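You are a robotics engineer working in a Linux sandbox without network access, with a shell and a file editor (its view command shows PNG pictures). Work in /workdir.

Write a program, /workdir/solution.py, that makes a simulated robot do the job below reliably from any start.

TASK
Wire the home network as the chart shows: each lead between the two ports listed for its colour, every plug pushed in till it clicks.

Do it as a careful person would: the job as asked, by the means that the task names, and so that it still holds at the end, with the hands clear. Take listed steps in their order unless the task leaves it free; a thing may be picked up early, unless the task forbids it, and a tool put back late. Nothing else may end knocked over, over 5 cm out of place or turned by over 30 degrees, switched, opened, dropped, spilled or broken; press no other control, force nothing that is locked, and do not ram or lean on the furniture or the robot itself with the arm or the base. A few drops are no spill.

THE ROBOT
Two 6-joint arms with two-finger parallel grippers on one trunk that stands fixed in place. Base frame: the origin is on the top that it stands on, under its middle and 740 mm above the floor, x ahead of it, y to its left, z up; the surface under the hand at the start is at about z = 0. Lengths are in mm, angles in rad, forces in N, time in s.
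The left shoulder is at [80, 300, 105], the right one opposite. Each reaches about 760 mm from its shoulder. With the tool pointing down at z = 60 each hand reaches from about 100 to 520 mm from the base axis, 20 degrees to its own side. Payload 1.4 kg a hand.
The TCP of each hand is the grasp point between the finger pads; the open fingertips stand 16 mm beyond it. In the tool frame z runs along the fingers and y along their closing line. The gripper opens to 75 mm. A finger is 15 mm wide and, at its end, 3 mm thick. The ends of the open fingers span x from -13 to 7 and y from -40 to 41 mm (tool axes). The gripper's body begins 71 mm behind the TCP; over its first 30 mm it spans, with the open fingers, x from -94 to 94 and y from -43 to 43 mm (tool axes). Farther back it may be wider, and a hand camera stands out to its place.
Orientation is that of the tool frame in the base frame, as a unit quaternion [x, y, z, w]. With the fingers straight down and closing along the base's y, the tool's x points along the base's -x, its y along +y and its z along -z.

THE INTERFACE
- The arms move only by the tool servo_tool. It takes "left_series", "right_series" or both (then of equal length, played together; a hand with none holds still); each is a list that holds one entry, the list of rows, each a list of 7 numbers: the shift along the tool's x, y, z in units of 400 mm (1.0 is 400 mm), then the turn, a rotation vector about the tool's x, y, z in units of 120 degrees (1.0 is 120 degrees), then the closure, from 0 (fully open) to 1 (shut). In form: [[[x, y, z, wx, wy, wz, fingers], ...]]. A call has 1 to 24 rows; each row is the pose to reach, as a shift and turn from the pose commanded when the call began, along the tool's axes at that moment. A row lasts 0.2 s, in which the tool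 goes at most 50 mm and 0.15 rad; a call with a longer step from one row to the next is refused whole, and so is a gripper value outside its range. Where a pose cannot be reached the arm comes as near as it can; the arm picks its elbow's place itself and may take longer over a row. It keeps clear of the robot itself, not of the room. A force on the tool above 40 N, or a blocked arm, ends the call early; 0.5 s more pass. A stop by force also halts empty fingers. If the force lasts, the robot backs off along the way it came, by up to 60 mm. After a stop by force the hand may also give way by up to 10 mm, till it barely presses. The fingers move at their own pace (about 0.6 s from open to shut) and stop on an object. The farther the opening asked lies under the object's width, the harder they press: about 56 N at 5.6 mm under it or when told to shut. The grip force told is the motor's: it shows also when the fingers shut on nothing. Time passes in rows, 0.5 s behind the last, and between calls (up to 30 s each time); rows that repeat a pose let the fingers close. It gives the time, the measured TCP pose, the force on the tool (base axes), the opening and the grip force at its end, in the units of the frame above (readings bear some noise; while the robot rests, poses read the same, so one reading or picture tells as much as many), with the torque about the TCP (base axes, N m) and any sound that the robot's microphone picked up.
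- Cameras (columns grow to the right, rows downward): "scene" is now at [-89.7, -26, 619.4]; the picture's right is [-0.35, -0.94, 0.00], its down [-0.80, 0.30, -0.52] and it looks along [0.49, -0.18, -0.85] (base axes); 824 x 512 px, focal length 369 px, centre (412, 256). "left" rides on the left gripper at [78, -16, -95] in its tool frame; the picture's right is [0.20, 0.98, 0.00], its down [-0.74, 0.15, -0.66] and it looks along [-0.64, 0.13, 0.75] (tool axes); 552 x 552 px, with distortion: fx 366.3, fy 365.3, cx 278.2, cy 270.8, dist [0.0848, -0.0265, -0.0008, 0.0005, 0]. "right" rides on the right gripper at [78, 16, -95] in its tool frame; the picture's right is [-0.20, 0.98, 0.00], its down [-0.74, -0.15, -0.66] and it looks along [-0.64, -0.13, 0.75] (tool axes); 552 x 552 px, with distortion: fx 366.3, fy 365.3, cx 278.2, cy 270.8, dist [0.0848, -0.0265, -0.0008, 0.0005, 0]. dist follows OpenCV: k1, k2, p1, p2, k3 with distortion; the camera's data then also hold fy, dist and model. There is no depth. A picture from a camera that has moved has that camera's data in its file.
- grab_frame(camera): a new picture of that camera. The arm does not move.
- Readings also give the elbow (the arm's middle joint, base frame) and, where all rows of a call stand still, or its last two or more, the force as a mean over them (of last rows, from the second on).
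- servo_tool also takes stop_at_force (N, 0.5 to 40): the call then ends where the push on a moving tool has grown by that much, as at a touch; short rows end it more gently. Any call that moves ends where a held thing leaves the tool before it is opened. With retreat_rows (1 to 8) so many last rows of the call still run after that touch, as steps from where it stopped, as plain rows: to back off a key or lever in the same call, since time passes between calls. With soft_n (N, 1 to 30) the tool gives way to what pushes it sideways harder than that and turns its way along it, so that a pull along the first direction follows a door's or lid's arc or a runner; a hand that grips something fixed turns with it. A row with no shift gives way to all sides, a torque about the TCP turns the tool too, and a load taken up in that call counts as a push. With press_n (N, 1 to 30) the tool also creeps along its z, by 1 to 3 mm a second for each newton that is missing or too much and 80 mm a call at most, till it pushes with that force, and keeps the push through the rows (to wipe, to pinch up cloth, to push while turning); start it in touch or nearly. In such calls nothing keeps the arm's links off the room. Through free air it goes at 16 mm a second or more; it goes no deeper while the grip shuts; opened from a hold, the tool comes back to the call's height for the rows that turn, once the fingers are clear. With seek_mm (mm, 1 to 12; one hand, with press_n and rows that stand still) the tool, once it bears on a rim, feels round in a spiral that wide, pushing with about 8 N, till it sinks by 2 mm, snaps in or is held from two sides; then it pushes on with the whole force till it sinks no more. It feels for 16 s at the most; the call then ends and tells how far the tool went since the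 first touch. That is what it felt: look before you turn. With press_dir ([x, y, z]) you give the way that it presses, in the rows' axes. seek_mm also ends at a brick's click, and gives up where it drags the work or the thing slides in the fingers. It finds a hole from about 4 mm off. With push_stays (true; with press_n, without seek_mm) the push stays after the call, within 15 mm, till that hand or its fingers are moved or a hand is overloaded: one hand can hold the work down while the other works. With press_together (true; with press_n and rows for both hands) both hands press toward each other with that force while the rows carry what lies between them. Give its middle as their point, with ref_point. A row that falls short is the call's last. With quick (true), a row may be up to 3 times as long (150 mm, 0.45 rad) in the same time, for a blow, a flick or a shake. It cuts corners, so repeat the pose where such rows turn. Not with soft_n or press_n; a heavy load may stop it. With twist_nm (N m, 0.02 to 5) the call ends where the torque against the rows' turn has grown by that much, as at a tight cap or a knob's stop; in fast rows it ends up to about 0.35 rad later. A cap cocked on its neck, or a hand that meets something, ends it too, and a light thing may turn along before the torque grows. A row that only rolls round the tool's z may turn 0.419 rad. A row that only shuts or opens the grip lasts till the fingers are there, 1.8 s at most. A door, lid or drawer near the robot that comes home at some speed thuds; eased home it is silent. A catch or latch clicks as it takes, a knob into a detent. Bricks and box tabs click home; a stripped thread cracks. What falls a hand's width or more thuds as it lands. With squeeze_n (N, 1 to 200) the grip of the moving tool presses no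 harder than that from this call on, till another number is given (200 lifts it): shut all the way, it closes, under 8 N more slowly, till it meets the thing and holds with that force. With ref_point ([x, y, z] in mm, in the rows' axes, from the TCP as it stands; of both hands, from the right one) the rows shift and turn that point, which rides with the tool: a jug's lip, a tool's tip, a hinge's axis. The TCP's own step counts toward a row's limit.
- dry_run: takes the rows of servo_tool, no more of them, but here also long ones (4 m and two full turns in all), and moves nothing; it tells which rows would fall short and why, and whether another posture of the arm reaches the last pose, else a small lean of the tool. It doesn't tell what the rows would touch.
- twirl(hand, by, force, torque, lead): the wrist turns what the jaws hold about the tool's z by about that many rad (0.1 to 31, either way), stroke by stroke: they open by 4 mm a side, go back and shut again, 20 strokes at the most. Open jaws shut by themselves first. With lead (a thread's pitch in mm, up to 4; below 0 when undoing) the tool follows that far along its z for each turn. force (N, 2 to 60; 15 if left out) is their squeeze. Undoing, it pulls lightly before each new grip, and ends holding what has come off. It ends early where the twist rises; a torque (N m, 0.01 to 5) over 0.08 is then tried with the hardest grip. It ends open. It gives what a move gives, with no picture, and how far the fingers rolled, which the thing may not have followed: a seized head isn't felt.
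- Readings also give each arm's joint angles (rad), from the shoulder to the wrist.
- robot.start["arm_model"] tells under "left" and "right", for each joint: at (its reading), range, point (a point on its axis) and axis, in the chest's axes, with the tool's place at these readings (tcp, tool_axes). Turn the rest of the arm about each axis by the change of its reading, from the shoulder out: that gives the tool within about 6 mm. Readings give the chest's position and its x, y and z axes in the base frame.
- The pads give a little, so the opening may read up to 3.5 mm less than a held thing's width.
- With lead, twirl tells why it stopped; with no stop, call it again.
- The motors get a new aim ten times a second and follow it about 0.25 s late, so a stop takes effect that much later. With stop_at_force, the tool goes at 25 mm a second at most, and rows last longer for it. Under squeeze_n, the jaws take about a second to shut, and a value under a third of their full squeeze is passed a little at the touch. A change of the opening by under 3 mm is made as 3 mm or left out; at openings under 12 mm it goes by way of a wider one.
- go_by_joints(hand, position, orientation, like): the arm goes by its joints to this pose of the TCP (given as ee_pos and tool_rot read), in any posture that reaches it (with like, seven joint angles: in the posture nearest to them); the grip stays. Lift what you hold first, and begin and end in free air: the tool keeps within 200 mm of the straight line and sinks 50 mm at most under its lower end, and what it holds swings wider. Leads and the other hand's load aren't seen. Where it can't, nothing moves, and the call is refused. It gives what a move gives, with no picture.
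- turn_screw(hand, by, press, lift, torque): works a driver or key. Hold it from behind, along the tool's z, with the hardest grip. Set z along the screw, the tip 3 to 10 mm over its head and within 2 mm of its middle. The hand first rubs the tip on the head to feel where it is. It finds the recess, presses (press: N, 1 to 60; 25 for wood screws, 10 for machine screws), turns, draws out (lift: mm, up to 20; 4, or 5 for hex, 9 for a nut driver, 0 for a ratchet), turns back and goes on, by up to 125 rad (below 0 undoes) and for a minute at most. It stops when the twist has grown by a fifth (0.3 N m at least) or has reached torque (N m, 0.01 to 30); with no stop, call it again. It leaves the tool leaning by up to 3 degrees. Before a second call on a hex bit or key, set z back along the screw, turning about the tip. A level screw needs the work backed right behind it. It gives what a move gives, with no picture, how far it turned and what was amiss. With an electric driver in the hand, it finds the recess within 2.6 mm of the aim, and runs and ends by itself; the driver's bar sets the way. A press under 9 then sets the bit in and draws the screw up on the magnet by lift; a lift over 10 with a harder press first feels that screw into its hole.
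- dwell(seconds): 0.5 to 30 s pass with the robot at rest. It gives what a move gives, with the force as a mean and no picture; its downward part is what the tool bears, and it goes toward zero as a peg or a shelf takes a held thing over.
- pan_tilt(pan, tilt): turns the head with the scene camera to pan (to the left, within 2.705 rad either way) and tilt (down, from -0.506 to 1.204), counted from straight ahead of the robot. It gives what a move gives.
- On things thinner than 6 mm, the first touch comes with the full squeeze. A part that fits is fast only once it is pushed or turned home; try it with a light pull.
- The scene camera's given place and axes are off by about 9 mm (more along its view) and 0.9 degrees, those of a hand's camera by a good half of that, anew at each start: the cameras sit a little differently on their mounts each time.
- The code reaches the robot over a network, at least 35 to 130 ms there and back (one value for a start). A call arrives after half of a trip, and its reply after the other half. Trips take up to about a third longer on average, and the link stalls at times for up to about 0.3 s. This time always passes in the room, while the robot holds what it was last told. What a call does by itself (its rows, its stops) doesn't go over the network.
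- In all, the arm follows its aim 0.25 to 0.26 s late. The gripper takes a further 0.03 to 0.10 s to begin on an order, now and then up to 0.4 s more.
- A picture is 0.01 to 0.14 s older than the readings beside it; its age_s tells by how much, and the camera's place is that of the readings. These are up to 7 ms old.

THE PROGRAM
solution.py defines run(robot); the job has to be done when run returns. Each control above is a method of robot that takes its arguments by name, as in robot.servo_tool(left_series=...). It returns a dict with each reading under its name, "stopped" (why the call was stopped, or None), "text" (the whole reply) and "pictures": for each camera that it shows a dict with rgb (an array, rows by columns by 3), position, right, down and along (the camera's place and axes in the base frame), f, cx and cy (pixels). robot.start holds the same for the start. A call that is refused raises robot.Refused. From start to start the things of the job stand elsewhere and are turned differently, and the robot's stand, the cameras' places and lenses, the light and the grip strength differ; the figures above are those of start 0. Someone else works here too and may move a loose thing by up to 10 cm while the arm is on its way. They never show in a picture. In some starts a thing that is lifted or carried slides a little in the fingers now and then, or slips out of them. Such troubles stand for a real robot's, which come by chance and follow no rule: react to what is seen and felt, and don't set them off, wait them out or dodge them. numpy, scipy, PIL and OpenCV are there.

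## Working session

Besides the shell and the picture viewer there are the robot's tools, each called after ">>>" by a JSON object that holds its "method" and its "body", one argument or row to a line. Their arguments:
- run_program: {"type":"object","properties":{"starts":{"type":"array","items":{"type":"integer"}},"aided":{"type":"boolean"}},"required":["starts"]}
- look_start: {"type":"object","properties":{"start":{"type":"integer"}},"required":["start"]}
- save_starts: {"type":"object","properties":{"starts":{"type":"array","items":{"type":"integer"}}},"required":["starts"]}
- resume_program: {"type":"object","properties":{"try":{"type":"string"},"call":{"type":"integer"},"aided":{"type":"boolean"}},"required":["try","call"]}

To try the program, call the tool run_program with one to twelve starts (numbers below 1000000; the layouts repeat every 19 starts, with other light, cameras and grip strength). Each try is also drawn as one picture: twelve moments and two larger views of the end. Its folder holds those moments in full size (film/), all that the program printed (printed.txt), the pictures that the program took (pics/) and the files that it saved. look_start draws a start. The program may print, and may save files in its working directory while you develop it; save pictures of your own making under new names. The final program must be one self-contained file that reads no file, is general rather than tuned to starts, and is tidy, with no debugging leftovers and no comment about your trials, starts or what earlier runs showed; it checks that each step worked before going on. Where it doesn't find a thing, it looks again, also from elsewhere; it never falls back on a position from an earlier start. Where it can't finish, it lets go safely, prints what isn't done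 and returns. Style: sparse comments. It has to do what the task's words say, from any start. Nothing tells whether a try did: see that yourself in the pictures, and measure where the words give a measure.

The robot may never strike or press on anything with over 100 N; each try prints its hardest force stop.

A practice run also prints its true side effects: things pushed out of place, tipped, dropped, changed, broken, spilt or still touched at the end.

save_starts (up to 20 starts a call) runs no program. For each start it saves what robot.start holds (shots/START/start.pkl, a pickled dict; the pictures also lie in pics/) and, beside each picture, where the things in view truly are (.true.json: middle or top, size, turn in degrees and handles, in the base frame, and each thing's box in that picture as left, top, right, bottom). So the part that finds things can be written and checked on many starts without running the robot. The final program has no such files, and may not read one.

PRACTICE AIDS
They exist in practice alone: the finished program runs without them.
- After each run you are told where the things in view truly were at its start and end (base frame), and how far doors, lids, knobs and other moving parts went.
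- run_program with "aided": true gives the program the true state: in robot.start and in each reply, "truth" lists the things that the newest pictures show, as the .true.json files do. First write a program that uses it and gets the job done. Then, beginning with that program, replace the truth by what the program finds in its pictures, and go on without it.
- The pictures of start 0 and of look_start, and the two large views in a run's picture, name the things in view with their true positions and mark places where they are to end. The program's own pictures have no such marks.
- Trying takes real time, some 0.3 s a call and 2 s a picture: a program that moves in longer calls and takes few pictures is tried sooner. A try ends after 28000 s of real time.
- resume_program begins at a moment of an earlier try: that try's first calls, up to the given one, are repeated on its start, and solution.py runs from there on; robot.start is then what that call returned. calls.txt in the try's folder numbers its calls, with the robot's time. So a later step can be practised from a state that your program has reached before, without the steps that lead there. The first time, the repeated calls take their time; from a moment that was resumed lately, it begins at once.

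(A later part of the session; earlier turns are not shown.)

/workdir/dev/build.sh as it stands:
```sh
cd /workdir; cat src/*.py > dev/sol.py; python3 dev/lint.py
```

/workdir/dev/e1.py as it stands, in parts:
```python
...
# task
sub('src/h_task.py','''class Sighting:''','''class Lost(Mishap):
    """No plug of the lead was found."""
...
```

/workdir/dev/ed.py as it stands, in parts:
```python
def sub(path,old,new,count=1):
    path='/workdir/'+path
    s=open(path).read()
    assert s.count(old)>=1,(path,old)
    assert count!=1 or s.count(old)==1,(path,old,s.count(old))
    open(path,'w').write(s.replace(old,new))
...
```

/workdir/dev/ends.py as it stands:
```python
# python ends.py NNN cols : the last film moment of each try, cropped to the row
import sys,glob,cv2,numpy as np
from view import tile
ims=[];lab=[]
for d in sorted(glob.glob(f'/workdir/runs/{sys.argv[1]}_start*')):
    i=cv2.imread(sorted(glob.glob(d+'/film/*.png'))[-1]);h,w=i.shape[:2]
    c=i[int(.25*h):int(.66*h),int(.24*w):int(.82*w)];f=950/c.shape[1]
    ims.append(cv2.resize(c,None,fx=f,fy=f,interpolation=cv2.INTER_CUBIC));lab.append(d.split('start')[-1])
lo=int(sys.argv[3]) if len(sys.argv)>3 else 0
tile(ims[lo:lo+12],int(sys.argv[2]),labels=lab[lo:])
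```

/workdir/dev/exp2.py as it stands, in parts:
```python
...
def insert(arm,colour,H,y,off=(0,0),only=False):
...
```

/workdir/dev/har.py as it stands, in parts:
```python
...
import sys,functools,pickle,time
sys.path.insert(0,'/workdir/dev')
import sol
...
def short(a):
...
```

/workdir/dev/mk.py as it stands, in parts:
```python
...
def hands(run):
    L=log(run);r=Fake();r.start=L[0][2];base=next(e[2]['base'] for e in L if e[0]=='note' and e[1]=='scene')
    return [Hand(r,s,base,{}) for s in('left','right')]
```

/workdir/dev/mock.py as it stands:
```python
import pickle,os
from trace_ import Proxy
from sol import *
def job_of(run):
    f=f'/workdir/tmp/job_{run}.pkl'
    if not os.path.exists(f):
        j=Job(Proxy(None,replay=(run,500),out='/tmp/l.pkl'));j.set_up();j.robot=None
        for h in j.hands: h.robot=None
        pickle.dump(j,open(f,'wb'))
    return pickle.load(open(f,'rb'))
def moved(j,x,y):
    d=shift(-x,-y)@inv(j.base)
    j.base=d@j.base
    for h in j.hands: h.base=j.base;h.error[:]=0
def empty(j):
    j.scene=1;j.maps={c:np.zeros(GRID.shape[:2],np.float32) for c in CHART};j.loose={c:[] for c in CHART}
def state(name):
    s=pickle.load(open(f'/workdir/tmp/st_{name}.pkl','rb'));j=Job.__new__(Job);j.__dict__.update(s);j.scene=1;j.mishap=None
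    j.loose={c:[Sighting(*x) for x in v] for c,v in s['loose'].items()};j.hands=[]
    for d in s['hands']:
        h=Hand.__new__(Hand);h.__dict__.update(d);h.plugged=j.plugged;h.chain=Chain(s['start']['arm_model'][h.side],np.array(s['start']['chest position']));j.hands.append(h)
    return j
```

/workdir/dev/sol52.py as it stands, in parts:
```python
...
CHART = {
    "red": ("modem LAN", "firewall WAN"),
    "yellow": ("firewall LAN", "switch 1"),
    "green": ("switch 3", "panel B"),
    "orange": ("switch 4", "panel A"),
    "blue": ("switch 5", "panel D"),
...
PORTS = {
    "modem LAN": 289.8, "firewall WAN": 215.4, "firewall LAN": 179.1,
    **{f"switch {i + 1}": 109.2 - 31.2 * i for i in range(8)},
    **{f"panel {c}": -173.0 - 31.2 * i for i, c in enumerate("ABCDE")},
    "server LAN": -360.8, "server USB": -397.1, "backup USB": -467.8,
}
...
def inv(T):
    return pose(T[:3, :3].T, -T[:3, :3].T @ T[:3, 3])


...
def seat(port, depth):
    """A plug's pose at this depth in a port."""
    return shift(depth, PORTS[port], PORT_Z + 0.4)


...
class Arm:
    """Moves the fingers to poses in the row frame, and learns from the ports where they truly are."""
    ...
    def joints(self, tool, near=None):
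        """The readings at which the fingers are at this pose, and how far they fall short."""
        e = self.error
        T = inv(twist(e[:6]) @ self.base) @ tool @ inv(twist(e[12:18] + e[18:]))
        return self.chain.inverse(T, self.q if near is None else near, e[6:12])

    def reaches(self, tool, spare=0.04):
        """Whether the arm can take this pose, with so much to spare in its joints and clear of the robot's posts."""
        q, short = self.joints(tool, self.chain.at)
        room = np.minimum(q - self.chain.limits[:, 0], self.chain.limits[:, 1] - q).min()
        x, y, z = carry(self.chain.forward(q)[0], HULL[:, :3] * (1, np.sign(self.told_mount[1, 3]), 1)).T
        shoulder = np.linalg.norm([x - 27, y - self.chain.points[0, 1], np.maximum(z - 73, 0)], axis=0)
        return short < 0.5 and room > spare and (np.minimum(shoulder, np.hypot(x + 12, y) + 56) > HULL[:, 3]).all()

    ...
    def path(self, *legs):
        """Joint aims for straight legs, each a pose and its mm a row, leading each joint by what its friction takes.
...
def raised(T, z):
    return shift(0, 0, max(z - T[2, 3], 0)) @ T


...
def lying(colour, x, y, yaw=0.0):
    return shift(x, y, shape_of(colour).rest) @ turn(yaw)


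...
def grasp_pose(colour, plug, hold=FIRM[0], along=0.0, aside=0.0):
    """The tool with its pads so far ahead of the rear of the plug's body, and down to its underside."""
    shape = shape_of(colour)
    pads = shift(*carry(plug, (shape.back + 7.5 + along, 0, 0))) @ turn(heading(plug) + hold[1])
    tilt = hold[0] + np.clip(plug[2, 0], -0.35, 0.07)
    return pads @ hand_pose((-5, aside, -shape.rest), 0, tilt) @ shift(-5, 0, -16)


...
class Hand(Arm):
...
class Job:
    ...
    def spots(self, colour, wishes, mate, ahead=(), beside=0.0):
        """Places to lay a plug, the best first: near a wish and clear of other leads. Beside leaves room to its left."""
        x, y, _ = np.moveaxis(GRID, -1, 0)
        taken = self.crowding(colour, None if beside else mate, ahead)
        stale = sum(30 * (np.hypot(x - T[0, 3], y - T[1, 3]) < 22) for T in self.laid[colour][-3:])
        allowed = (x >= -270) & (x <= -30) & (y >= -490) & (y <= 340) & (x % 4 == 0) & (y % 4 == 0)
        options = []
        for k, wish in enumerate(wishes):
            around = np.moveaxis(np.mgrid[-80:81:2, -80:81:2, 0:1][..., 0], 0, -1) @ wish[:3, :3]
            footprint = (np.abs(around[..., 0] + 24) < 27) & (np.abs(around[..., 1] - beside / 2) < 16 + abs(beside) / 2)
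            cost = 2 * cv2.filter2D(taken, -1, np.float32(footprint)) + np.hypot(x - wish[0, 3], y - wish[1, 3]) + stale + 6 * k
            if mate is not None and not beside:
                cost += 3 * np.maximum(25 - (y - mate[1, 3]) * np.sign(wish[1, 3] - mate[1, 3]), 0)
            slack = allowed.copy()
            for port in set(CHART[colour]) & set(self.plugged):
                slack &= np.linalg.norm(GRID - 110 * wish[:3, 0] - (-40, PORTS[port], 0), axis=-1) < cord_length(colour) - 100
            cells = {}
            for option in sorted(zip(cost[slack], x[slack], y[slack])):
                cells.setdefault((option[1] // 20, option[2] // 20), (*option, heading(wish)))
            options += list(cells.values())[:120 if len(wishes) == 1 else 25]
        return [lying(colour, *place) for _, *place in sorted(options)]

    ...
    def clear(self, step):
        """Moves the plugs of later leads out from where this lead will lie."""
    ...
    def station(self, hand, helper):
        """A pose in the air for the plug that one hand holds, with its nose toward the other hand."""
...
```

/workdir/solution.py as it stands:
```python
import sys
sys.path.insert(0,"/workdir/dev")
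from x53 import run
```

```bash
cd /workdir/dev; cat > /tmp/e4.py <<'EOF'
import sys; sys.path.insert(0,'/workdir/dev')
from ed import *
f='src/h_task.py'
sub(f,"""        stale = sum(30 * (np.hypot(x - T[0, 3], y - T[1, 3]) < 22) for T in self.laid[colour][-3:])
""","""        stale = sum(30 * (np.hypot(x - T[0, 3], y - T[1, 3]) < 22) for T in self.laid[colour][-3:])
        poor = stale + 2 * np.maximum(self.base[0, 3] + 180 - x, 0)
""")
sub(f,"y - wish[1, 3]) + stale + 6 * k","y - wish[1, 3]) + poor + 6 * k")
sub(f,'''"""Places to lay a plug, the best first: near a wish and clear of other leads. Beside leaves room to its left."""''',
'''"""Places to lay a plug, the best first: near a wish, clear of leads and the robot. Beside leaves room to its left."""''')
EOF
python /tmp/e4.py; sh build.sh; python an57.py | grep -v '^  \[' ; cat > an58.py <<'EOF'
from mock import *
import sol52
from har import short
j=job_of('045_start104')
Hand.allowed=lambda *a:True
new=Arm.reaches
for o in (407,42),(410,146),(504,1):
    moved(j,*o)
    for c in 'red','green','pink','teal','black':
      for port in CHART[c]:
        for h,g in (j.hands,j.hands[::-1]):
            j.plugged.clear();j.plugged[[p for p in CHART[c] if p!=port][0]]=c
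            P=raised(lying(c,-120,PORTS[port]),85);G=grasp_pose(c,P)
            Arm.reaches=new
            if not h.reaches(grasp_pose(c,seat(port,15))): continue
            h.q=h.joints(G,h.chain.at)[0];h.held=inv(G)@P;h.colour=c;res=[]
            for f in sol52.Arm.reaches,new:
                Arm.reaches=f
                try: res.append(short(j.station(h,g)))
                except Mishap: res.append(None)
            if res[0]!=res[1] or not res[1]: print(o,c,port,h.side,res)
print('done')
EOF
time python an58.py
```

```text
77 ['<-29.8 -238.6 6.0 | 17 0 0>', '<-14.5 -276.5 6.0 | 17 0 0>']
 wish <-150.0 -255.0 6.0 | 0 0 0> -40.0 True
  pick right <-29.8 -238.6 6.0 | 17 0 0> (0.13962634015954636, 0.0)
  lay <-192.0 -216.0 6.0 | 0 0 0> base <203.1 -173.4 6.0 | -1 0 0>
  t 0.3513607978820801
 wish <-150.0 -295.0 6.0 | 0 0 0> 40.0 False
  pick right <-14.5 -276.5 6.0 | 17 0 0> (0.5235987755982988, 0.0)
  lay <-40.0 -364.0 6.0 | 0 0 0> base <353.4 -323.2 6.0 | -1 0 0>
  t 0.4874289035797119
101 ['<-111.1 -184.9 6.0 | 16 0 0>', '<-178.0 -239.8 6.0 | -32 0 0>']
 wish <-178.0 -197.8 6.0 | 0 0 0> 0.0 True
  pick right <-111.1 -184.9 6.0 | 16 0 0> (0.5235987755982988, 0.0)
  lay <-192.0 -192.0 6.0 | 0 0 0> base <203.4 -149.4 6.0 | -1 0 0>
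  t 0.28045177459716797
 wish <-150.0 -295.0 6.0 | 0 0 0> 0.0 False
  pick right <-178.0 -239.8 6.0 | -32 0 0> (0.5235987755982988, 0.0)
  lay <-120.0 -260.0 6.0 | 0 0 0> base <274.6 -218.2 6.0 | -1 0 0>
  t 0.5628988742828369
done
real	0m14.616s
user	0m14.567s
sys	0m0.057s
```

```bash
cd /workdir; printf 'import sys\nsys.path.insert(0,"/workdir/dev")\nimport har\ndef run(robot): har.main(robot,limit=4500)\n' > solution.py; cp -r src dev/src_old18; cat dev/sus.sh; df -h /workdir | tail -1
```

```text
# sh dev/sus.sh NNN [count] [width]
cd /workdir; for d in $(ls -d runs/$1_start* | sort -V); do echo "== ${d#runs/} $(grep -h plugged $d/printed.txt | cut -c1-11)"; python3 dev/su.py ${d#runs/} 0 ${2:-40} | cut -c1-${3:-300}; done
/dev/vda        252G   25G   57G  31% /
```

>>> {"method": "run_program", "body": {
  "starts": [248,267,286,232,251,270,233,252,235,254,234,230]
}}

```text
start 248: the program ran to its end; ended at 2098 s after 1180 calls; force stops 3, the hardest at 40 N; side effects: none; picture: runs/055_start248/film.png
truly, at the start (base frame, mm): red patch lead middle [249.0, 241.0, 5.0]; red plug middle [344.0, 231.0, 6.0], turned -109.0 degrees; red plug middle [338.0, 194.0, 6.0], turned -108.0 degrees; yellow patch lead middle [263.0, 292.0, 5.0]; yellow plug middle [360.0, 320.0, 6.0], turned -84.0 degrees; yellow plug middle [358.0, 282.0, 6.0], turned -83.0 degrees; green patch lead middle [160.0, 8.0, 3.0]; green plug middle [268.0, -23.0, 6.0], turned -115.0 degrees; green plug middle [251.0, -59.0, 6.0], turned -116.0 degrees; orange patch lead middle [210.0, 140.0, 3.0]; orange plug middle [322.0, 152.0, 6.0], turned -94.0 degrees; orange plug middle [319.0, 112.0, 6.0], turned -94.0 degrees; blue patch lead middle [184.0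, 38.0, 7.0]; blue plug middle [291.0, 73.0, 6.0], turned -82.0 degrees; blue plug middle [297.0, 35.0, 7.0], turned -83.0 degrees; pink patch lead middle [236.0, -245.0, 3.0]
truly, at the end (base frame, mm): red patch lead middle [293.0, 266.0, 16.0]; red plug middle [378.0, 331.0, 28.0], turned -88.0 degrees; red plug middle [378.0, 258.0, 28.0], turned -89.0 degrees; yellow patch lead middle [293.0, 216.0, 19.0]; yellow plug middle [378.0, 222.0, 28.0], turned -91.0 degrees; yellow plug middle [378.0, 153.0, 28.0], turned -90.0 degrees; green patch lead middle [341.0, -27.0, 25.0]; green plug middle [377.0, -158.0, 27.0], turned -93.0 degrees; green plug middle [378.0, 90.0, 28.0], turned -89.0 degrees; orange patch lead middle [277.0, -35.0, 20.0]; orange plug middle [378.0, 59.0, 28.0], turned -89.0 degrees; orange plug middle [378.0, -128.0, 28.0], turned -91.0 degrees; blue patch lead middle [289.0, -98.0, 21.0]; blue plug middle [378.0, 28.0, 28.0], turned -88.0 degrees; blue plug middle [378.0, -220.0, 28.0], turned -92.0 degrees; pink patch lead middle [289.0, -126.0, 18.0]
plugged 18 cpu 184 clock 2068

start 267: the program ran to its end; ended at 2020 s after 1179 calls; force stops 0; side effects: none; picture: runs/055_start267/film.png
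truly, at the start (base frame, mm): red patch lead middle [249.0, 241.0, 5.0]; red plug middle [344.0, 231.0, 6.0], turned -109.0 degrees; red plug middle [338.0, 194.0, 6.0], turned -108.0 degrees; yellow patch lead middle [263.0, 292.0, 5.0]; yellow plug middle [360.0, 320.0, 6.0], turned -84.0 degrees; yellow plug middle [358.0, 282.0, 6.0], turned -83.0 degrees; green patch lead middle [160.0, 8.0, 3.0]; green plug middle [268.0, -23.0, 6.0], turned -115.0 degrees; green plug middle [251.0, -59.0, 6.0], turned -116.0 degrees; orange patch lead middle [210.0, 140.0, 3.0]; orange plug middle [322.0, 152.0, 6.0], turned -94.0 degrees; orange plug middle [319.0, 112.0, 6.0], turned -94.0 degrees; blue patch lead middle [184.0, 38.0, 7.0]; blue plug middle [291.0, 73.0, 6.0], turned -82.0 degrees; blue plug middle [297.0, 35.0, 7.0], turned -83.0 degrees; pink patch lead middle [236.0, -245.0, 3.0]
truly, at the end (base frame, mm): red patch lead middle [293.0, 266.0, 16.0]; red plug middle [378.0, 331.0, 28.0], turned -88.0 degrees; red plug middle [378.0, 258.0, 28.0], turned -90.0 degrees; yellow patch lead middle [293.0, 216.0, 20.0]; yellow plug middle [378.0, 222.0, 28.0], turned -91.0 degrees; yellow plug middle [378.0, 153.0, 28.0], turned -91.0 degrees; green patch lead middle [292.0, -22.0, 25.0]; green plug middle [378.0, 90.0, 28.0], turned -88.0 degrees; green plug middle [378.0, -158.0, 28.0], turned -92.0 degrees; orange patch lead middle [276.0, -35.0, 27.0]; orange plug middle [378.0, 60.0, 28.0], turned -90.0 degrees; orange plug middle [377.0, -128.0, 28.0], turned -91.0 degrees; blue patch lead middle [290.0, -104.0, 30.0]; blue plug middle [378.0, 28.0, 28.0], turned -88.0 degrees; blue plug middle [378.0, -221.0, 28.0], turned -91.0 degrees; pink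 patch lead middle [296.0, -118.0, 17.0]
plugged 18 cpu 163 clock 1992

start 286: the program ran to its end; ended at 1555 s after 910 calls; force stops 0; side effects: none; picture: runs/055_start286/film.png
truly, at the start (base frame, mm): red patch lead middle [249.0, 241.0, 5.0]; red plug middle [344.0, 231.0, 6.0], turned -109.0 degrees; red plug middle [338.0, 194.0, 6.0], turned -108.0 degrees; yellow patch lead middle [263.0, 292.0, 5.0]; yellow plug middle [360.0, 320.0, 6.0], turned -84.0 degrees; yellow plug middle [358.0, 282.0, 6.0], turned -83.0 degrees; green patch lead middle [160.0, 8.0, 3.0]; green plug middle [268.0, -23.0, 6.0], turned -115.0 degrees; green plug middle [251.0, -59.0, 6.0], turned -116.0 degrees; orange patch lead middle [210.0, 140.0, 3.0]; orange plug middle [322.0, 152.0, 6.0], turned -94.0 degrees; orange plug middle [319.0, 112.0, 6.0], turned -94.0 degrees; blue patch lead middle [184.0, 38.0, 7.0]; blue plug middle [291.0, 73.0, 6.0], turned -82.0 degrees; blue plug middle [297.0, 35.0, 7.0], turned -83.0 degrees; pink patch lead middle [236.0, -245.0, 3.0]
truly, at the end (base frame, mm): red patch lead middle [293.0, 266.0, 16.0]; red plug middle [378.0, 332.0, 28.0], turned -89.0 degrees; red plug middle [378.0, 258.0, 28.0], turned -89.0 degrees; yellow patch lead middle [293.0, 216.0, 19.0]; yellow plug middle [378.0, 222.0, 28.0], turned -91.0 degrees; yellow plug middle [378.0, 153.0, 28.0], turned -91.0 degrees; green patch lead middle [335.0, -21.0, 24.0]; green plug middle [378.0, 90.0, 28.0], turned -88.0 degrees; green plug middle [378.0, -158.0, 28.0], turned -92.0 degrees; orange patch lead middle [276.0, -33.0, 21.0]; orange plug middle [378.0, 60.0, 28.0], turned -90.0 degrees; orange plug middle [377.0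, -127.0, 28.0], turned -92.0 degrees; blue patch lead middle [289.0, -96.0, 22.0]; blue plug middle [378.0, 28.0, 28.0], turned -88.0 degrees; blue plug middle [378.0, -221.0, 28.0], turned -91.0 degrees; pink patch lead middle [289.0, -122.0, 17.0]
plugged 18 cpu 155 clock 1526

start 232: the program ran to its end; ended at 1734 s after 1018 calls; force stops 0; side effects: none; picture: runs/055_start232/film.png
truly, at the start (base frame, mm): red patch lead middle [186.0, 360.0, 3.0]; red plug middle [283.0, 345.0, 6.0], turned -111.0 degrees; red plug middle [269.0, 308.0, 6.0], turned -111.0 degrees; yellow plug middle [363.0, 444.0, 6.0], turned -123.0 degrees; yellow plug middle [341.0, 411.0, 6.0], turned -123.0 degrees; green patch lead middle [182.0, 17.0, 3.0]; green plug middle [274.0, 82.0, 6.0], turned -65.0 degrees; green plug middle [291.0, 46.0, 6.0], turned -65.0 degrees; orange patch lead middle [237.0, 214.0, 3.0]; orange plug middle [344.0, 250.0, 6.0], turned -82.0 degrees; orange plug middle [350.0, 211.0, 6.0], turned -82.0 degrees; blue patch lead middle [231.0, 145.0, 3.0]; blue plug middle [339.0, 175.0, 6.0], turned -85.0 degrees; blue plug middle [343.0, 135.0, 6.0], turned -85.0 degrees; pink patch lead middle [242.0, -160.0, 3.0]; pink plug middle [353.0, -141.0, 6.0], turned -90.0 degrees
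truly, at the end (base frame, mm): red patch lead middle [284.0, 395.0, 16.0]; red plug middle [378.0, 432.0, 28.0], turned -90.0 degrees; red plug middle [378.0, 358.0, 28.0], turned -90.0 degrees; yellow patch lead middle [288.0, 290.0, 20.0]; yellow plug middle [378.0, 322.0, 28.0], turned -90.0 degrees; yellow plug middle [378.0, 253.0, 28.0], turned -90.0 degrees; green patch lead middle [289.0, 66.0, 17.0]; green plug middle [378.0, 190.0, 28.0], turned -89.0 degrees; green plug middle [378.0, -58.0, 28.0], turned -92.0 degrees; orange patch lead middle [278.0, 60.0, 20.0]; orange plug middle [378.0, 159.0, 28.0], turned -89.0 degrees; orange plug middle [378.0, -28.0, 29.0], turned -91.0 degrees; blue patch lead middle [288.0, 4.0, 21.0]; blue plug middle [378.0, 128.0, 28.0], turned -88.0 degrees; blue plug middle [378.0, -120.0, 28.0], turned -92.0 degrees; pink patch lead middle [289.0, -27.0, 18.0]
plugged 18 cpu 143 clock 1704

start 251: the program ran to its end; ended at 1564 s after 938 calls; force stops 0; side effects: none; picture: runs/055_start251/film.png
truly, at the start (base frame, mm): red patch lead middle [186.0, 360.0, 3.0]; red plug middle [283.0, 345.0, 6.0], turned -111.0 degrees; red plug middle [269.0, 308.0, 6.0], turned -111.0 degrees; yellow patch lead middle [278.0, 477.0, 5.0]; yellow plug middle [363.0, 444.0, 6.0], turned -123.0 degrees; yellow plug middle [341.0, 411.0, 6.0], turned -123.0 degrees; green patch lead middle [182.0, 17.0, 3.0]; green plug middle [274.0, 82.0, 6.0], turned -65.0 degrees; green plug middle [291.0, 46.0, 6.0], turned -65.0 degrees; orange patch lead middle [237.0, 214.0, 3.0]; orange plug middle [344.0, 250.0, 6.0], turned -82.0 degrees; orange plug middle [350.0, 211.0, 6.0], turned -82.0 degrees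; blue patch lead middle [231.0, 145.0, 3.0]; blue plug middle [339.0, 175.0, 6.0], turned -85.0 degrees; blue plug middle [343.0, 135.0, 6.0], turned -85.0 degrees; pink patch lead middle [242.0, -160.0, 3.0]
truly, at the end (base frame, mm): red patch lead middle [284.0, 396.0, 16.0]; red plug middle [378.0, 432.0, 28.0], turned -89.0 degrees; red plug middle [378.0, 358.0, 28.0], turned -91.0 degrees; yellow patch lead middle [288.0, 289.0, 20.0]; yellow plug middle [378.0, 322.0, 28.0], turned -89.0 degrees; yellow plug middle [378.0, 253.0, 28.0], turned -91.0 degrees; green patch lead middle [338.0, 83.0, 24.0]; green plug middle [377.0, 190.0, 27.0], turned -87.0 degrees; green plug middle [377.0, -58.0, 28.0], turned -93.0 degrees; orange patch lead middle [278.0, 62.0, 20.0]; orange plug middle [378.0, 160.0, 29.0], turned -91.0 degrees; orange plug middle [378.0, -28.0, 28.0], turned -90.0 degrees; blue patch lead middle [289.0, 3.0, 21.0]; blue plug middle [378.0, 128.0, 28.0], turned -89.0 degrees; blue plug middle [378.0, -120.0, 28.0], turned -92.0 degrees; pink patch lead middle [289.0, -27.0, 18.0]
plugged 18 cpu 148 clock 1535

start 270: the program ran to its end; ended at 1869 s after 1091 calls; force stops 0; side effects: none; picture: runs/055_start270/film.png
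truly, at the start (base frame, mm): red patch lead middle [186.0, 360.0, 3.0]; red plug middle [283.0, 345.0, 6.0], turned -111.0 degrees; red plug middle [269.0, 308.0, 6.0], turned -111.0 degrees; yellow plug middle [363.0, 444.0, 6.0], turned -123.0 degrees; yellow plug middle [341.0, 411.0, 6.0], turned -123.0 degrees; green patch lead middle [182.0, 17.0, 3.0]; green plug middle [274.0, 82.0, 6.0], turned -65.0 degrees; green plug middle [291.0, 46.0, 6.0], turned -65.0 degrees; orange patch lead middle [237.0, 214.0, 3.0]; orange plug middle [344.0, 250.0, 6.0], turned -82.0 degrees; orange plug middle [350.0, 211.0, 6.0], turned -82.0 degrees; blue patch lead middle [231.0, 145.0, 3.0]; blue plug middle [339.0, 175.0, 6.0], turned -85.0 degrees; blue plug middle [343.0, 135.0, 6.0], turned -85.0 degrees; pink patch lead middle [242.0, -160.0, 3.0]; pink plug middle [353.0, -141.0, 6.0], turned -90.0 degrees
truly, at the end (base frame, mm): red patch lead middle [284.0, 395.0, 17.0]; red plug middle [378.0, 432.0, 28.0], turned -89.0 degrees; red plug middle [378.0, 358.0, 28.0], turned -91.0 degrees; yellow patch lead middle [288.0, 289.0, 21.0]; yellow plug middle [377.0, 322.0, 28.0], turned -90.0 degrees; yellow plug middle [378.0, 253.0, 29.0], turned -90.0 degrees; green patch lead middle [341.0, 92.0, 28.0]; green plug middle [378.0, 190.0, 28.0], turned -89.0 degrees; green plug middle [377.0, -58.0, 28.0], turned -93.0 degrees; orange patch lead middle [277.0, 62.0, 19.0]; orange plug middle [378.0, 159.0, 28.0], turned -90.0 degrees; orange plug middle [378.0, -27.0, 28.0], turned -92.0 degrees; blue patch lead middle [289.0, 3.0, 22.0]; blue plug middle [378.0, 128.0, 28.0], turned -88.0 degrees; blue plug middle [378.0, -120.0, 28.0], turned -92.0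 degrees; pink patch lead middle [289.0, -28.0, 19.0]
plugged 18 cpu 164 clock 1840

start 233: the program ran to its end; ended at 1246 s after 753 calls; force stops 0; side effects: none; picture: runs/055_start233/film.png
truly, at the start (base frame, mm): red patch lead middle [254.0, 249.0, 3.0]; red plug middle [353.0, 246.0, 6.0], turned -104.0 degrees; red plug middle [342.0, 207.0, 6.0], turned -104.0 degrees; yellow patch lead middle [259.0, 318.0, 3.0]; yellow plug middle [352.0, 349.0, 6.0], turned -84.0 degrees; yellow plug middle [357.0, 309.0, 6.0], turned -84.0 degrees; green patch lead middle [223.0, -99.0, 3.0]; green plug middle [310.0, -27.0, 6.0], turned -61.0 degrees; green plug middle [330.0, -62.0, 6.0], turned -61.0 degrees; orange patch lead middle [241.0, 150.0, 3.0]; orange plug middle [352.0, 170.0, 6.0], turned -90.0 degrees; orange plug middle [352.0, 130.0, 6.0], turned -90.0 degrees; blue patch lead middle [249.0, 69.0, 3.0]; blue plug middle [360.0, 88.0, 6.0], turned -91.0 degrees; blue plug middle [360.0, 48.0, 6.0], turned -90.0 degrees; pink patch lead middle [191.0, -215.0, 3.0]
truly, at the end (base frame, mm): red patch lead middle [334.0, 295.0, 18.0]; red plug middle [428.0, 332.0, 28.0], turned -89.0 degrees; red plug middle [428.0, 258.0, 28.0], turned -90.0 degrees; yellow patch lead middle [333.0, 187.0, 17.0]; yellow plug middle [428.0, 222.0, 28.0], turned -91.0 degrees; yellow plug middle [428.0, 152.0, 28.0], turned -90.0 degrees; green patch lead middle [339.0, -34.0, 17.0]; green plug middle [428.0, 90.0, 28.0], turned -88.0 degrees; green plug middle [428.0, -158.0, 28.0], turned -92.0 degrees; orange patch lead middle [327.0, -35.0, 20.0]; orange plug middle [428.0, 60.0, 28.0], turned -90.0 degrees; orange plug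 middle [428.0, -128.0, 28.0], turned -91.0 degrees; blue patch lead middle [338.0, -96.0, 21.0]; blue plug middle [428.0, 28.0, 28.0], turned -89.0 degrees; blue plug middle [428.0, -220.0, 28.0], turned -92.0 degrees; pink patch lead middle [339.0, -127.0, 18.0]
plugged 18 cpu 111 clock 1216

start 252: the program ran to its end; ended at 1308 s after 769 calls; force stops 0; side effects: none; picture: runs/055_start252/film.png
truly, at the start (base frame, mm): red patch lead middle [254.0, 249.0, 3.0]; red plug middle [353.0, 246.0, 6.0], turned -104.0 degrees; red plug middle [342.0, 207.0, 6.0], turned -104.0 degrees; yellow patch lead middle [259.0, 318.0, 3.0]; yellow plug middle [352.0, 349.0, 6.0], turned -84.0 degrees; yellow plug middle [357.0, 309.0, 6.0], turned -84.0 degrees; green patch lead middle [223.0, -99.0, 3.0]; green plug middle [310.0, -27.0, 6.0], turned -61.0 degrees; green plug middle [330.0, -62.0, 6.0], turned -61.0 degrees; orange patch lead middle [241.0, 150.0, 3.0]; orange plug middle [352.0, 170.0, 6.0], turned -90.0 degrees; orange plug middle [352.0, 130.0, 6.0], turned -90.0 degrees; blue patch lead middle [249.0, 69.0, 3.0]; blue plug middle [360.0, 88.0, 6.0], turned -91.0 degrees; blue plug middle [360.0, 48.0, 6.0], turned -90.0 degrees; pink patch lead middle [191.0, -215.0, 3.0]
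truly, at the end (base frame, mm): red patch lead middle [334.0, 294.0, 17.0]; red plug middle [428.0, 332.0, 28.0], turned -90.0 degrees; red plug middle [428.0, 258.0, 28.0], turned -90.0 degrees; yellow patch lead middle [334.0, 187.0, 17.0]; yellow plug middle [428.0, 222.0, 28.0], turned -90.0 degrees; yellow plug middle [428.0, 152.0, 28.0], turned -90.0 degrees; green patch lead middle [339.0, -34.0, 17.0]; green plug middle [428.0, 90.0, 28.0], turned -88.0 degrees; green plug middle [428.0, -158.0, 28.0], turned -92.0 degrees; orange patch lead middle [327.0, -34.0, 20.0]; orange plug middle [428.0, 60.0, 28.0], turned -90.0 degrees; orange plug middle [428.0, -128.0, 28.0], turned -91.0 degrees; blue patch lead middle [339.0, -97.0, 21.0]; blue plug middle [428.0, 28.0, 28.0], turned -88.0 degrees; blue plug middle [428.0, -221.0, 28.0], turned -91.0 degrees; pink patch lead middle [339.0, -128.0, 18.0]
plugged 18 cpu 114 clock 1280

start 235: the program ran to its end; ended at 1551 s after 922 calls; force stops 0; side effects: none; picture: runs/055_start235/film.png
truly, at the start (base frame, mm): red patch lead middle [264.0, 202.0, 4.0]; red plug middle [358.0, 229.0, 6.0], turned -86.0 degrees; red plug middle [361.0, 189.0, 6.0], turned -87.0 degrees; yellow patch lead middle [237.0, 330.0, 3.0]; yellow plug middle [335.0, 326.0, 6.0], turned -104.0 degrees; yellow plug middle [325.0, 287.0, 6.0], turned -104.0 degrees; green patch lead middle [230.0, -28.0, 3.0]; green plug middle [343.0, -24.0, 6.0], turned -98.0 degrees; green plug middle [337.0, -64.0, 6.0], turned -98.0 degrees; orange patch lead middle [213.0, 171.0, 4.0]; orange plug middle [312.0, 122.0, 7.0], turned -128.0 degrees; orange plug middle [303.0, 103.0, 6.0], turned -118.0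 degrees; blue patch lead middle [297.0, 76.0, 3.0]; blue plug middle [408.0, 101.0, 6.0], turned -110.0 degrees; blue plug middle [394.0, 64.0, 6.0], turned -110.0 degrees; pink patch lead middle [239.0, -202.0, 3.0]
truly, at the end (base frame, mm): red patch lead middle [335.0, 290.0, 16.0]; red plug middle [428.0, 332.0, 28.0], turned -91.0 degrees; red plug middle [428.0, 258.0, 28.0], turned -90.0 degrees; yellow patch lead middle [334.0, 187.0, 18.0]; yellow plug middle [428.0, 222.0, 28.0], turned -90.0 degrees; yellow plug middle [428.0, 153.0, 29.0], turned -91.0 degrees; green patch lead middle [340.0, -34.0, 14.0]; green plug middle [428.0, 90.0, 28.0], turned -88.0 degrees; green plug middle [428.0, -158.0, 28.0], turned -92.0 degrees; orange patch lead middle [327.0, -27.0, 20.0]; orange plug middle [427.0, 60.0, 28.0], turned -91.0 degrees; orange plug middle [428.0, -127.0, 28.0], turned -92.0 degrees; blue patch lead middle [343.0, -105.0, 22.0]; blue plug middle [428.0, 28.0, 28.0], turned -88.0 degrees; blue plug middle [428.0, -220.0, 28.0], turned -92.0 degrees; pink patch lead middle [338.0, -127.0, 17.0]
plugged 18 cpu 131 clock 1523

start 254: the program ran to its end; ended at 2447 s after 1364 calls; force stops 0; side effects: none; picture: runs/055_start254/film.png
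truly, at the start (base frame, mm): red patch lead middle [264.0, 202.0, 4.0]; red plug middle [358.0, 229.0, 6.0], turned -86.0 degrees; red plug middle [361.0, 189.0, 6.0], turned -87.0 degrees; yellow patch lead middle [237.0, 330.0, 3.0]; yellow plug middle [335.0, 326.0, 6.0], turned -104.0 degrees; yellow plug middle [325.0, 287.0, 6.0], turned -104.0 degrees; green patch lead middle [230.0, -28.0, 3.0]; green plug middle [343.0, -24.0, 6.0], turned -98.0 degrees; green plug middle [337.0, -64.0, 6.0], turned -98.0 degrees; orange patch lead middle [213.0, 171.0, 4.0]; orange plug middle [312.0, 122.0, 7.0], turned -128.0 degrees; orange plug middle [303.0, 103.0, 6.0], turned -118.0 degrees; blue patch lead middle [297.0, 76.0, 3.0]; blue plug middle [408.0, 101.0, 6.0], turned -110.0 degrees; blue plug middle [394.0, 64.0, 6.0], turned -110.0 degrees; pink patch lead middle [239.0, -202.0, 3.0]
truly, at the end (base frame, mm): red patch lead middle [335.0, 289.0, 16.0]; red plug middle [428.0, 332.0, 28.0], turned -91.0 degrees; red plug middle [428.0, 258.0, 28.0], turned -90.0 degrees; yellow patch lead middle [334.0, 188.0, 17.0]; yellow plug middle [428.0, 222.0, 28.0], turned -91.0 degrees; yellow plug middle [428.0, 153.0, 28.0], turned -90.0 degrees; green patch lead middle [340.0, -29.0, 15.0]; green plug middle [428.0, 90.0, 29.0], turned -89.0 degrees; green plug middle [428.0, -158.0, 28.0], turned -92.0 degrees; orange patch lead middle [330.0, -21.0, 21.0]; orange plug middle [428.0, 60.0, 28.0], turned -92.0 degrees; orange plug middle [428.0, -127.0, 28.0], turned -92.0 degrees; blue patch lead middle [364.0, -100.0, 28.0]; blue plug middle [428.0, -220.0, 28.0], turned -92.0 degrees; blue plug middle [427.0, 28.0, 28.0], turned -88.0 degrees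; pink patch lead middle [353.0, -127.0, 24.0]
plugged 18 cpu 191 clock 2416

start 234: the program ran to its end; ended at 1633 s after 981 calls; force stops 0; side effects: none; picture: runs/055_start234/film.png
truly, at the start (base frame, mm): red patch lead middle [304.0, 293.0, 3.0]; red plug middle [395.0, 330.0, 6.0], turned -80.0 degrees; red plug middle [402.0, 290.0, 6.0], turned -80.0 degrees; yellow patch lead middle [303.0, 430.0, 3.0]; yellow plug middle [400.0, 444.0, 6.0], turned -70.0 degrees; green patch lead middle [285.0, 83.0, 3.0]; green plug middle [398.0, 85.0, 6.0], turned -99.0 degrees; green plug middle [392.0, 46.0, 6.0], turned -99.0 degrees; orange patch lead middle [237.0, 211.0, 3.0]; orange plug middle [343.0, 250.0, 6.0], turned -80.0 degrees; orange plug middle [350.0, 211.0, 6.0], turned -80.0 degrees; blue patch lead middle [211.0, 142.0, 3.0]; blue plug middle [323.0, 152.0, 6.0], turned -93.0 degrees; blue plug middle [320.0, 113.0, 6.0], turned -99.0 degrees; pink patch lead middle [266.0, -83.0, 3.0]; pink plug middle [378.0, -89.0, 6.0], turned -103.0 degrees
truly, at the end (base frame, mm): red patch lead middle [334.0, 395.0, 18.0]; red plug middle [428.0, 432.0, 28.0], turned -90.0 degrees; red plug middle [428.0, 358.0, 29.0], turned -90.0 degrees; yellow patch lead middle [334.0, 287.0, 17.0]; yellow plug middle [428.0, 322.0, 28.0], turned -90.0 degrees; yellow plug middle [428.0, 252.0, 29.0], turned -90.0 degrees; green patch lead middle [338.0, 63.0, 18.0]; green plug middle [428.0, 190.0, 28.0], turned -88.0 degrees; green plug middle [428.0, -58.0, 28.0], turned -92.0 degrees; orange patch lead middle [327.0, 66.0, 21.0]; orange plug middle [428.0, 160.0, 28.0], turned -90.0 degrees; orange plug middle [428.0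, -27.0, 28.0], turned -92.0 degrees; blue patch lead middle [338.0, 10.0, 21.0]; blue plug middle [428.0, 128.0, 28.0], turned -89.0 degrees; blue plug middle [428.0, -120.0, 28.0], turned -92.0 degrees; pink patch lead middle [339.0, -28.0, 19.0]
plugged 18 cpu 138 clock 1603

start 230: the program ran to its end; ended at 2272 s after 1303 calls; force stops 0; side effects: none; picture: runs/055_start230/film.png
truly, at the start (base frame, mm): red patch lead middle [260.0, 237.0, 5.0]; red plug middle [348.0, 284.0, 6.0], turned -73.0 degrees; red plug middle [357.0, 244.0, 6.0], turned -74.0 degrees; yellow patch lead middle [190.0, 345.0, 3.0]; yellow plug middle [288.0, 353.0, 6.0], turned -97.0 degrees; yellow plug middle [283.0, 313.0, 6.0], turned -97.0 degrees; green patch lead middle [214.0, 1.0, 3.0]; green plug middle [323.0, 31.0, 6.0], turned -86.0 degrees; green plug middle [325.0, -15.0, 6.0], turned -87.0 degrees; orange patch lead middle [246.0, 184.0, 5.0]; orange plug middle [356.0, 201.0, 6.0], turned -92.0 degrees; orange plug middle [358.0, 160.0, 6.0], turned -91.0 degrees; blue patch lead middle [290.0, 38.0, 4.0]; blue plug middle [408.0, 34.0, 6.0], turned -100.0 degrees; blue plug middle [387.0, -11.0, 6.0], turned -102.0 degrees; pink patch lead middle [200.0, -230.0, 3.0]
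truly, at the end (base frame, mm): red patch lead middle [396.0, 337.0, 19.0]; red plug middle [428.0, 308.0, 29.0], turned -90.0 degrees; red plug middle [427.0, 382.0, 28.0], turned -90.0 degrees; yellow patch lead middle [334.0, 237.0, 17.0]; yellow plug middle [428.0, 272.0, 28.0], turned -90.0 degrees; yellow plug middle [428.0, 202.0, 28.0], turned -90.0 degrees; green patch lead middle [339.0, 15.0, 16.0]; green plug middle [428.0, 140.0, 28.0], turned -88.0 degrees; green plug middle [428.0, -108.0, 28.0], turned -92.0 degrees; orange patch lead middle [328.0, 28.0, 29.0]; orange plug middle [428.0, 110.0, 27.0], turned -92.0 degrees; orange plug middle [428.0, -77.0, 28.0], turned -92.0 degrees; blue patch lead middle [359.0, -44.0, 30.0]; blue plug middle [428.0, -170.0, 28.0], turned -92.0 degrees; blue plug middle [428.0, 78.0, 28.0], turned -88.0 degrees; pink patch lead middle [339.0, -77.0, 18.0]
plugged 18 cpu 211 clock 2243
```

```bash
cd /workdir; sh dev/sus.sh 055 14 200 | head -150; for d in runs/055_*; do echo $d $(grep -c " snap" $d/trace.txt) short $(grep -c SHORT $d/trace.txt) thud $(grep -c thud $d/trace.txt) bug $(grep -c BUG $d/trace.txt); done; cd dev; python ends.py 055 2
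```

```text
== 055_start230 plugged 18 
145 green R <-92 -108 5|2 -2> at6 shallow w13.4@4 lay<-208 -124 6|0 0>
184 green R <-184 -155 5|-35 -3> at6 shallow w13.4@5 lay<-192 -108 6|0 0>
ok 239 blu>lay pur>sw7 pur>paC gre>paB gre>sw3 pin>sw6 pin>paE tea>sw8
696 teal R <-108 -413 2|-79 -3> at5 room1.5 w13.9 lay<-136 -320 6|-70 0>
ok 744 bla>baUSB
793 black R <-41 -335 -1|42 -1> w15.5 STATION<-115 -305 110|76 -30> SPIN00 w11.1 w15.1 STUDY > seUSB*
878 teal R <-134 -326 3|-74 -2> w13.9 > seLAN,,.,...,, push*
ok 957 blu>paD
1010 blue R <-204 -112 4|109 2> at6 shallow w13.4@4 > sw5,,..*
ok 1078 ora>paA
1137 orange L <-57 101 6|59 -3> shallow w16.8@5 BEAR16.5 w17.2@6 BEAR17.1 w15.4@7 BEAR15.3 l0.9 STUDY l2.0 l1.6 > sw4*
ok 1224 yel>lay yel>lay
1320 red L <-108 134 0|77 -1> room2.1 l0.8 w11.9 l0.2 STATION<-150 -105 110|-90 -30> SPIN01 w16.9 !!spin:other hand misse lay<-100 220 6|0 0>
1685 red L <-119 132 11|-61 -1> at12 room0.4 !!descend:out of reach
== 055_start232 plugged 18 
140 green L <-76 -88 4|25 -2> light w13.8 lay<-192 -108 6|0 0>
ok 200 pur>sw7
259 purple R <-109 -217 4|-39 -3> w13.8 > paC,,.,*
ok 328 blu>lay blu>lay gre>paB gre>sw3 pin>sw6
611 pink R <-45 -287 3|-46 -1> at12 w13.8 > paE,,.,...,, push*
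680 teal R <-1 -433 6|-12 -2> L w13.3@6 > sw8.*
738 teal R <-93 -397 4|-70 1> light w13.8 lay<-160 -312 6|-40 0>
ok 780 tea>lay
843 black R <-104 -294 4|30 1> at12 w15.6 !!turn_over:is held too near lay<-112 -384 4|0 0>
ok 883 bla>baUSB
939 black R <-162 -237 4|90 2> at6 shallow COV w16.8@4 BEAR15.6 STATION<-115 -305 110|63 -30> SPIN00 w11.0 STOP !!take_back:arm was stopped
ok 1000 bla>seUSB
1052 teal R <-140 -348 4|-65 -3> h22 w13.8 > seLAN,,,.,...,, push*
1131 blue R <-180 -14 8|-4 -1> w13.8 > paD,,.*
== 055_start233 plugged 18 
ok 125 gre>lay pur>sw7 pur>paC blu>lay gre>paB gre>sw3 pin>sw6 pin>paE tea>sw8
638 teal R <-86 -394 -1|-70 -0> room1.1 w15.3 BEAR15.2 l0.8 lay<-144 -304 6|-70 0>
699 black R <-33 -366 2|-8 1> w15.6 > baUSB,,,.,,.*
765 black R <-38 -340 -0|40 -0> w15.6 > seUSB,,.,,*,
ok 819 tea>seLAN blu>paD blu>sw5 ora>paA
1050 orange R <-89 39 4|62 -3> room-1.2 COV w13.5@4 > sw4*
ok 1119 yel>lay
1155 yellow L <-128 241 6|34 1> at6 shallow l0.6 w13.4@5 lay<-116 144 6|0 0>
ok 1205 red>moLAN red>fiWAN yel>fiLAN yel>sw1
== 055_start234 plugged 18 
ok 147 gre>lay pin>lay pur>sw7 pur>paC blu>lay
513 green R <-150 -81 5|3 -2> room3.1 w13.8 > paB,,.*
ok 584 gre>sw3
639 pink L <-150 -261 13|3 -5> room0.2 w13.8@4 > sw6*
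ok 703 pin>paE tea>sw8
814 teal R <-73 -439 1|-77 -1> light l0.9 w13.8 lay<-136 -320 6|-70 0>
ok 866 tea>lay bla>baUSB
967 black R <-81 -335 -0|56 -0> w15.7 > seUSB,,.,,*,
1024 teal R <-180 -327 4|-86 -2> h22 w13.8 > seLAN,,,.,...,, push*
1103 blue R <-183 -17 6|-1 -2> at-1 room2.1 w13.8 > paD,,..*
1167 blue L <-177 -41 5|83 -1> light h-25 w13.8 LEAN<-168 -64 6|40 0> BEAR13.8 held<27 1 9|0 -7> > sw5,,,.,...,, push !!push_home:slipped short:sw5=inf
1259 blue L <-15 -24 4|38 3> !!fingers:no room for fing
1276 blue R <-15 -24 4|38 3> !!fingers:no room for fing
1284 blue FETCH <-15 -24 4|38 3> w3.8@8 lay<-168 -64 6|40 0>
== 055_start235 plugged 18 
ok 184 gre>lay pin>lay pur>sw7
357 purple R <-4 -104 6|3 -2> at1 room-0.3 L w13.7@8 > paC*
ok 417 blu>lay gre>paB
536 green R <-181 -47 6|85 -0> w13.8 > sw3* [next CROSSED]
601 pink R <-134 -293 5|-12 2> at12 room1.1 w13.8 > sw6*
650 pink R <-140 -272 4|-80 -2> h22 shallow l0.8 w13.8@4 STUDY l2.9 l2.8 > paE*
714 teal R <-107 -418 1|22 0> at6 shallow w13.8@5 > sw8*
770 teal R <-119 -398 3|-72 -4> at8 w16.9 BEAR16.8 w13.4@10 lay<-184 -328 6|-85 0>
824 black R <-6 -368 4|17 1> L L L w0.0@13 w15.6@8 > baUSB,,,.,,.,,.,...,, push !!push_home:slipped short:baUSB=inf
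ok 926 bla>baUSB bla>seUSB
1027 teal R <-184 -328 5|-88 -2> h22 w13.7 > seLAN,,.,...,, push*
1173 blue R <-161 1 5|-21 0> at6 shallow w13.5@16 > paD,,,.,...,, push*
ok 1255 blu>sw5
1317 orange R <-117 48 4|-29 -2> h22 at1 room-0.8 w13.7 > paA..*
== 055_start248 plugged 18 
ok 168 gre>lay
216 green R <-97 -74 5|-13 -2> light at6 shallow w13.9@5 lay<-216 -104 6|0 0>
329 pink R <-31 -237 6|20 -2> light l0.5 w13.6 lay<-192 -212 6|0 0>
ok 395 pur>sw7 pur>paC blu>lay blu>lay
839 green R <-134 -229 2|-53 6> shallow L L L w13.4@11 > paB.*
907 green L <-18 -260 5|-26 -2> !!fingers:no room for fing
925 green R <-18 -260 5|-26 -2> h22 !!fingers:no room for fing
930 green FETCH <-18 -260 5|-26 -2> w4.0 lay<-52 -352 6|-40 0>
962 green R <-2 -271 6|-27 -3> h-22 !!fingers:no room for fing
979 green R <-2 -271 6|-27 -3> light !!fingers:no room for fing
986 green FETCH <-2 -271 6|-27 -3> w4.0@6 STOP !!fetch:arm was stopped STOP lay<-60 -191 6|29 0>
1022 green R <-6 -260 7|-29 -2> light !!fingers:no room for fing
1036 green FETCH <-6 -260 7|-29 -2> w0.0@4 w4.0@8 lay<-72 -404 6|-55 0>
1075 green R <-29 -347 6|-48 -3> light h-25 at9 shallow !!descend:fingers met some
== 055_start251 plugged 18 
176 green L <-76 -88 4|24 -3> light w13.6 lay<-192 -100 6|0 0>
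ok 235 pur>sw7
295 purple R <-112 -215 5|-41 -2> w13.6 > paC,*
ok 357 blu>lay blu>lay gre>paB gre>sw3 pin>sw6
629 pink R <-36 -278 5|-52 -1> !!fingers:no room for fing
646 pink L <-36 -278 5|-52 -1> !!fingers:no room for fing
652 pink FETCH <-36 -278 5|-52 -1> w3.8@8 lay<-164 -252 6|-40 0>
686 pink R <-187 -258 6|-88 -1> light h40 l0.8 w13.6 LEAN<-108 -280 6|-55 0> BEAR13.6 held<32 -0 12|0 -11> > paE,,,.,...,, push*
ok 770 tea>sw8
826 teal L <-104 -383 6|-74 1> at6 shallow L w13.6@6 lay<-160 -312 6|-40 0>
869 teal L <-163 -317 7|-57 -2> w14.0 lay<-120 -368 6|-70 0> [next CROSSED]
1053 black FETCH <-51 -272 8|32 1> w4.2 lay<-108 -384 4|0 0>
ok 1086 bla>baUSB bla>seUSB
1188 teal R <-102 -415 3|-61 1> w13.6 > seLAN,,.,...,, push*
== 055_start252 plugged 18 
ok 165 gre>lay pur>sw7 pur>paC blu>lay gre>paB gre>sw3 pin>sw6 pin>paE tea>sw8
677 teal R <-88 -394 2|-70 -3> at12 room2.5 w13.9 lay<-140 -304 6|-70 0>
ok 731 bla>baUSB
783 black R <-40 -343 2|40 0> w15.6 > seUSB,,.,,*,
839 teal R <-139 -304 5|-72 -2> w13.7 > seLAN,,,,.,...,, push*
ok 925 blu>paD blu>sw5 ora>paA
1092 orange R <-98 43 6|65 -2> room0.7 w13.7 > sw4.*
ok 1156 yel>lay
1194 yellow L <-128 239 8|29 -0> at6 shallow w13.7@6 lay<-116 144 6|0 0>
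1241 red L <-63 198 4|-12 -2> w13.9 > moLAN,,,,.*
ok 1307 red>fiWAN yel>fiLAN
1410 yellow L <-55 59 5|-46 -3> w13.9 > sw1,,.*
== 055_start254 plugged 18 
ok 168 gre>lay pin>lay pur>sw7
340 purple R <-3 -104 5|3 -1> !!fingers:no room for fing
350 purple R <-3 -104 5|3 -1> h22 !!fingers:no room for fing
355 purple FETCH <-3 -104 5|3 -1> w3.8 lay<-92 -264 6|-55 0>
385 purple R <-2 -140 5|-23 -2> h22 room-1.1 w19.2 w0.0@14 w0.6@12 w17.3@7 STOP BEAR0.0 !!pick:grip missed
424 purple L <2 -145 6|-25 -2> h22 at8 room3.3 w13.8 lay<-104 -240 6|-55 0>
ok 476 pur>paC blu>lay gre>paB gre>sw3
719 pink R <-124 -257 7|18 -2> at12 room1.2 w13.8 > sw6,,.,...,, push*
789 pink R <-167 -211 9|-93 -3> light h25 at6 shallow l0.6 w13.8@4 LEAN<-172 -260 6|-55 0> BEAR13.8 held<26 -1 5|-0 -2> > paE,,,.,...,, push !!push_home:slipped short:paE=inf
893 pink R <-12 -288 4|-55 -1> room-1.3 COV L w0.0@19 w0.0@13 w0.0@9 w0.0@8 !!pick:grip missed
948 pink R <-38 -303 -4|-62 3> h22 at12 room3.6 COV w17.9 BEAR17.9 w17.3@8 BEAR13.8 LEAN<-172 -260 6|-55 0> BEAR13.8 held<15 -0 2|0 15> !!turn_over:is held too near lay<-172 -260 6|-55 0>
1011 pink R <-170 -264 4|-87 -7> h22 w16.6 BEAR16.6 w0.0@19 w0.0@14 w0.0@13 !!pick:grip missed
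1062 pink R <-173 -264 2|-90 -8> h22 w13.8 STUDY l2.0 l3.5 > paE,,,.,...,, push*
1181 teal R <-110 -418 5|21 0> at6 shallow w13.8@6 > sw8*
== 055_start267 plugged 18 
ok 175 gre>lay gre>lay
279 pink R <-30 -237 6|20 -2> light l0.8 w13.8 lay<-188 -216 6|0 0>
ok 324 pin>lay pur>sw7 pur>paC blu>lay gre>paB
601 green R <-122 -58 5|51 -2> w13.8 > sw3.* [next CROSSED]
661 pink R <-104 -303 5|-27 1> at6 shallow w13.6 > sw6.*
710 pink R <-67 -261 2|-41 2> at5 room0.7 w13.8 > paE*
767 teal R <-68 -436 6|-9 -2> at1 room2.1 w13.8 > sw8,,.,..., !!plug_in:is not in its po lay<-80 -404 6|0 0> short:sw8=inf
836 teal R <-64 -388 6|16 -2> room-0.8 L L L w0.0@12 w0.0@11 w0.0@6 w0.0 !!pick:grip missed
900 teal R <-68 -365 2|29 -1> h22 at1 room3.5 w13.8 > sw8*
958 teal L <-135 -255 2|-88 -0> at12 l0.8 w13.8 lay<-140 -312 6|-70 0>
ok 1011 tea>lay bla>baUSB
1119 black R <-103 -325 1|65 -0> w15.6 > seUSB,,.,...,, push*
1189 teal R <-166 -290 7|-99 2> light h25 w13.8 LEAN<-160 -344 6|-85 0> BEAR13.8 held<28 -0 10|0 -10> STATION<-115 -155 110|63 -30> SPIN00 w10.8 w13.6 STUDY l2.7 l1.9 > seLAN !!plug_in:has shifted bet
1287 teal R <-157 -332 6|-72 -4> w11.7 l0.7 STATION<-150 -130 110|63 -30> SPIN01 w11.0 w13.6 STUDY l0.3 l0.3 SPIN10 w11.0 w11.3 SPIN10 w13.1 w13.1 STUDY l3.3 l3.0 > seLAN*
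== 055_start270 plugged 18 
170 green L <-75 -88 2|25 -3> light w13.7 lay<-192 -100 6|0 0>
ok 225 pur>sw7 pur>paC blu>lay blu>lay
439 green R <-175 -96 4|-1 -2> room-0.8 w17.9 BEAR17.9 w13.4@9 STUDY l2.5 l3.0 > paB*
ok 520 gre>sw3 pin>sw6
644 pink R <-50 -282 3|-45 1> at12 w13.7 > paE,,.,...,, push*
ok 714 tea>sw8 tea>lay tea>lay
runs/055_start230 18 short 5 thud 0 bug 0
runs/055_start232 18 short 0 thud 0 bug 0
runs/055_start233 18 short 0 thud 0 bug 0
runs/055_start234 18 short 0 thud 0 bug 0
runs/055_start235 18 short 0 thud 0 bug 0
runs/055_start248 18 short 0 thud 0 bug 0
runs/055_start251 18 short 0 thud 0 bug 0
runs/055_start252 18 short 1 thud 0 bug 0
runs/055_start254 18 short 0 thud 0 bug 0
runs/055_start267 18 short 1 thud 0 bug 0
runs/055_start270 18 short 0 thud 0 bug 0
runs/055_start286 18 short 6 thud 0 bug 0
```

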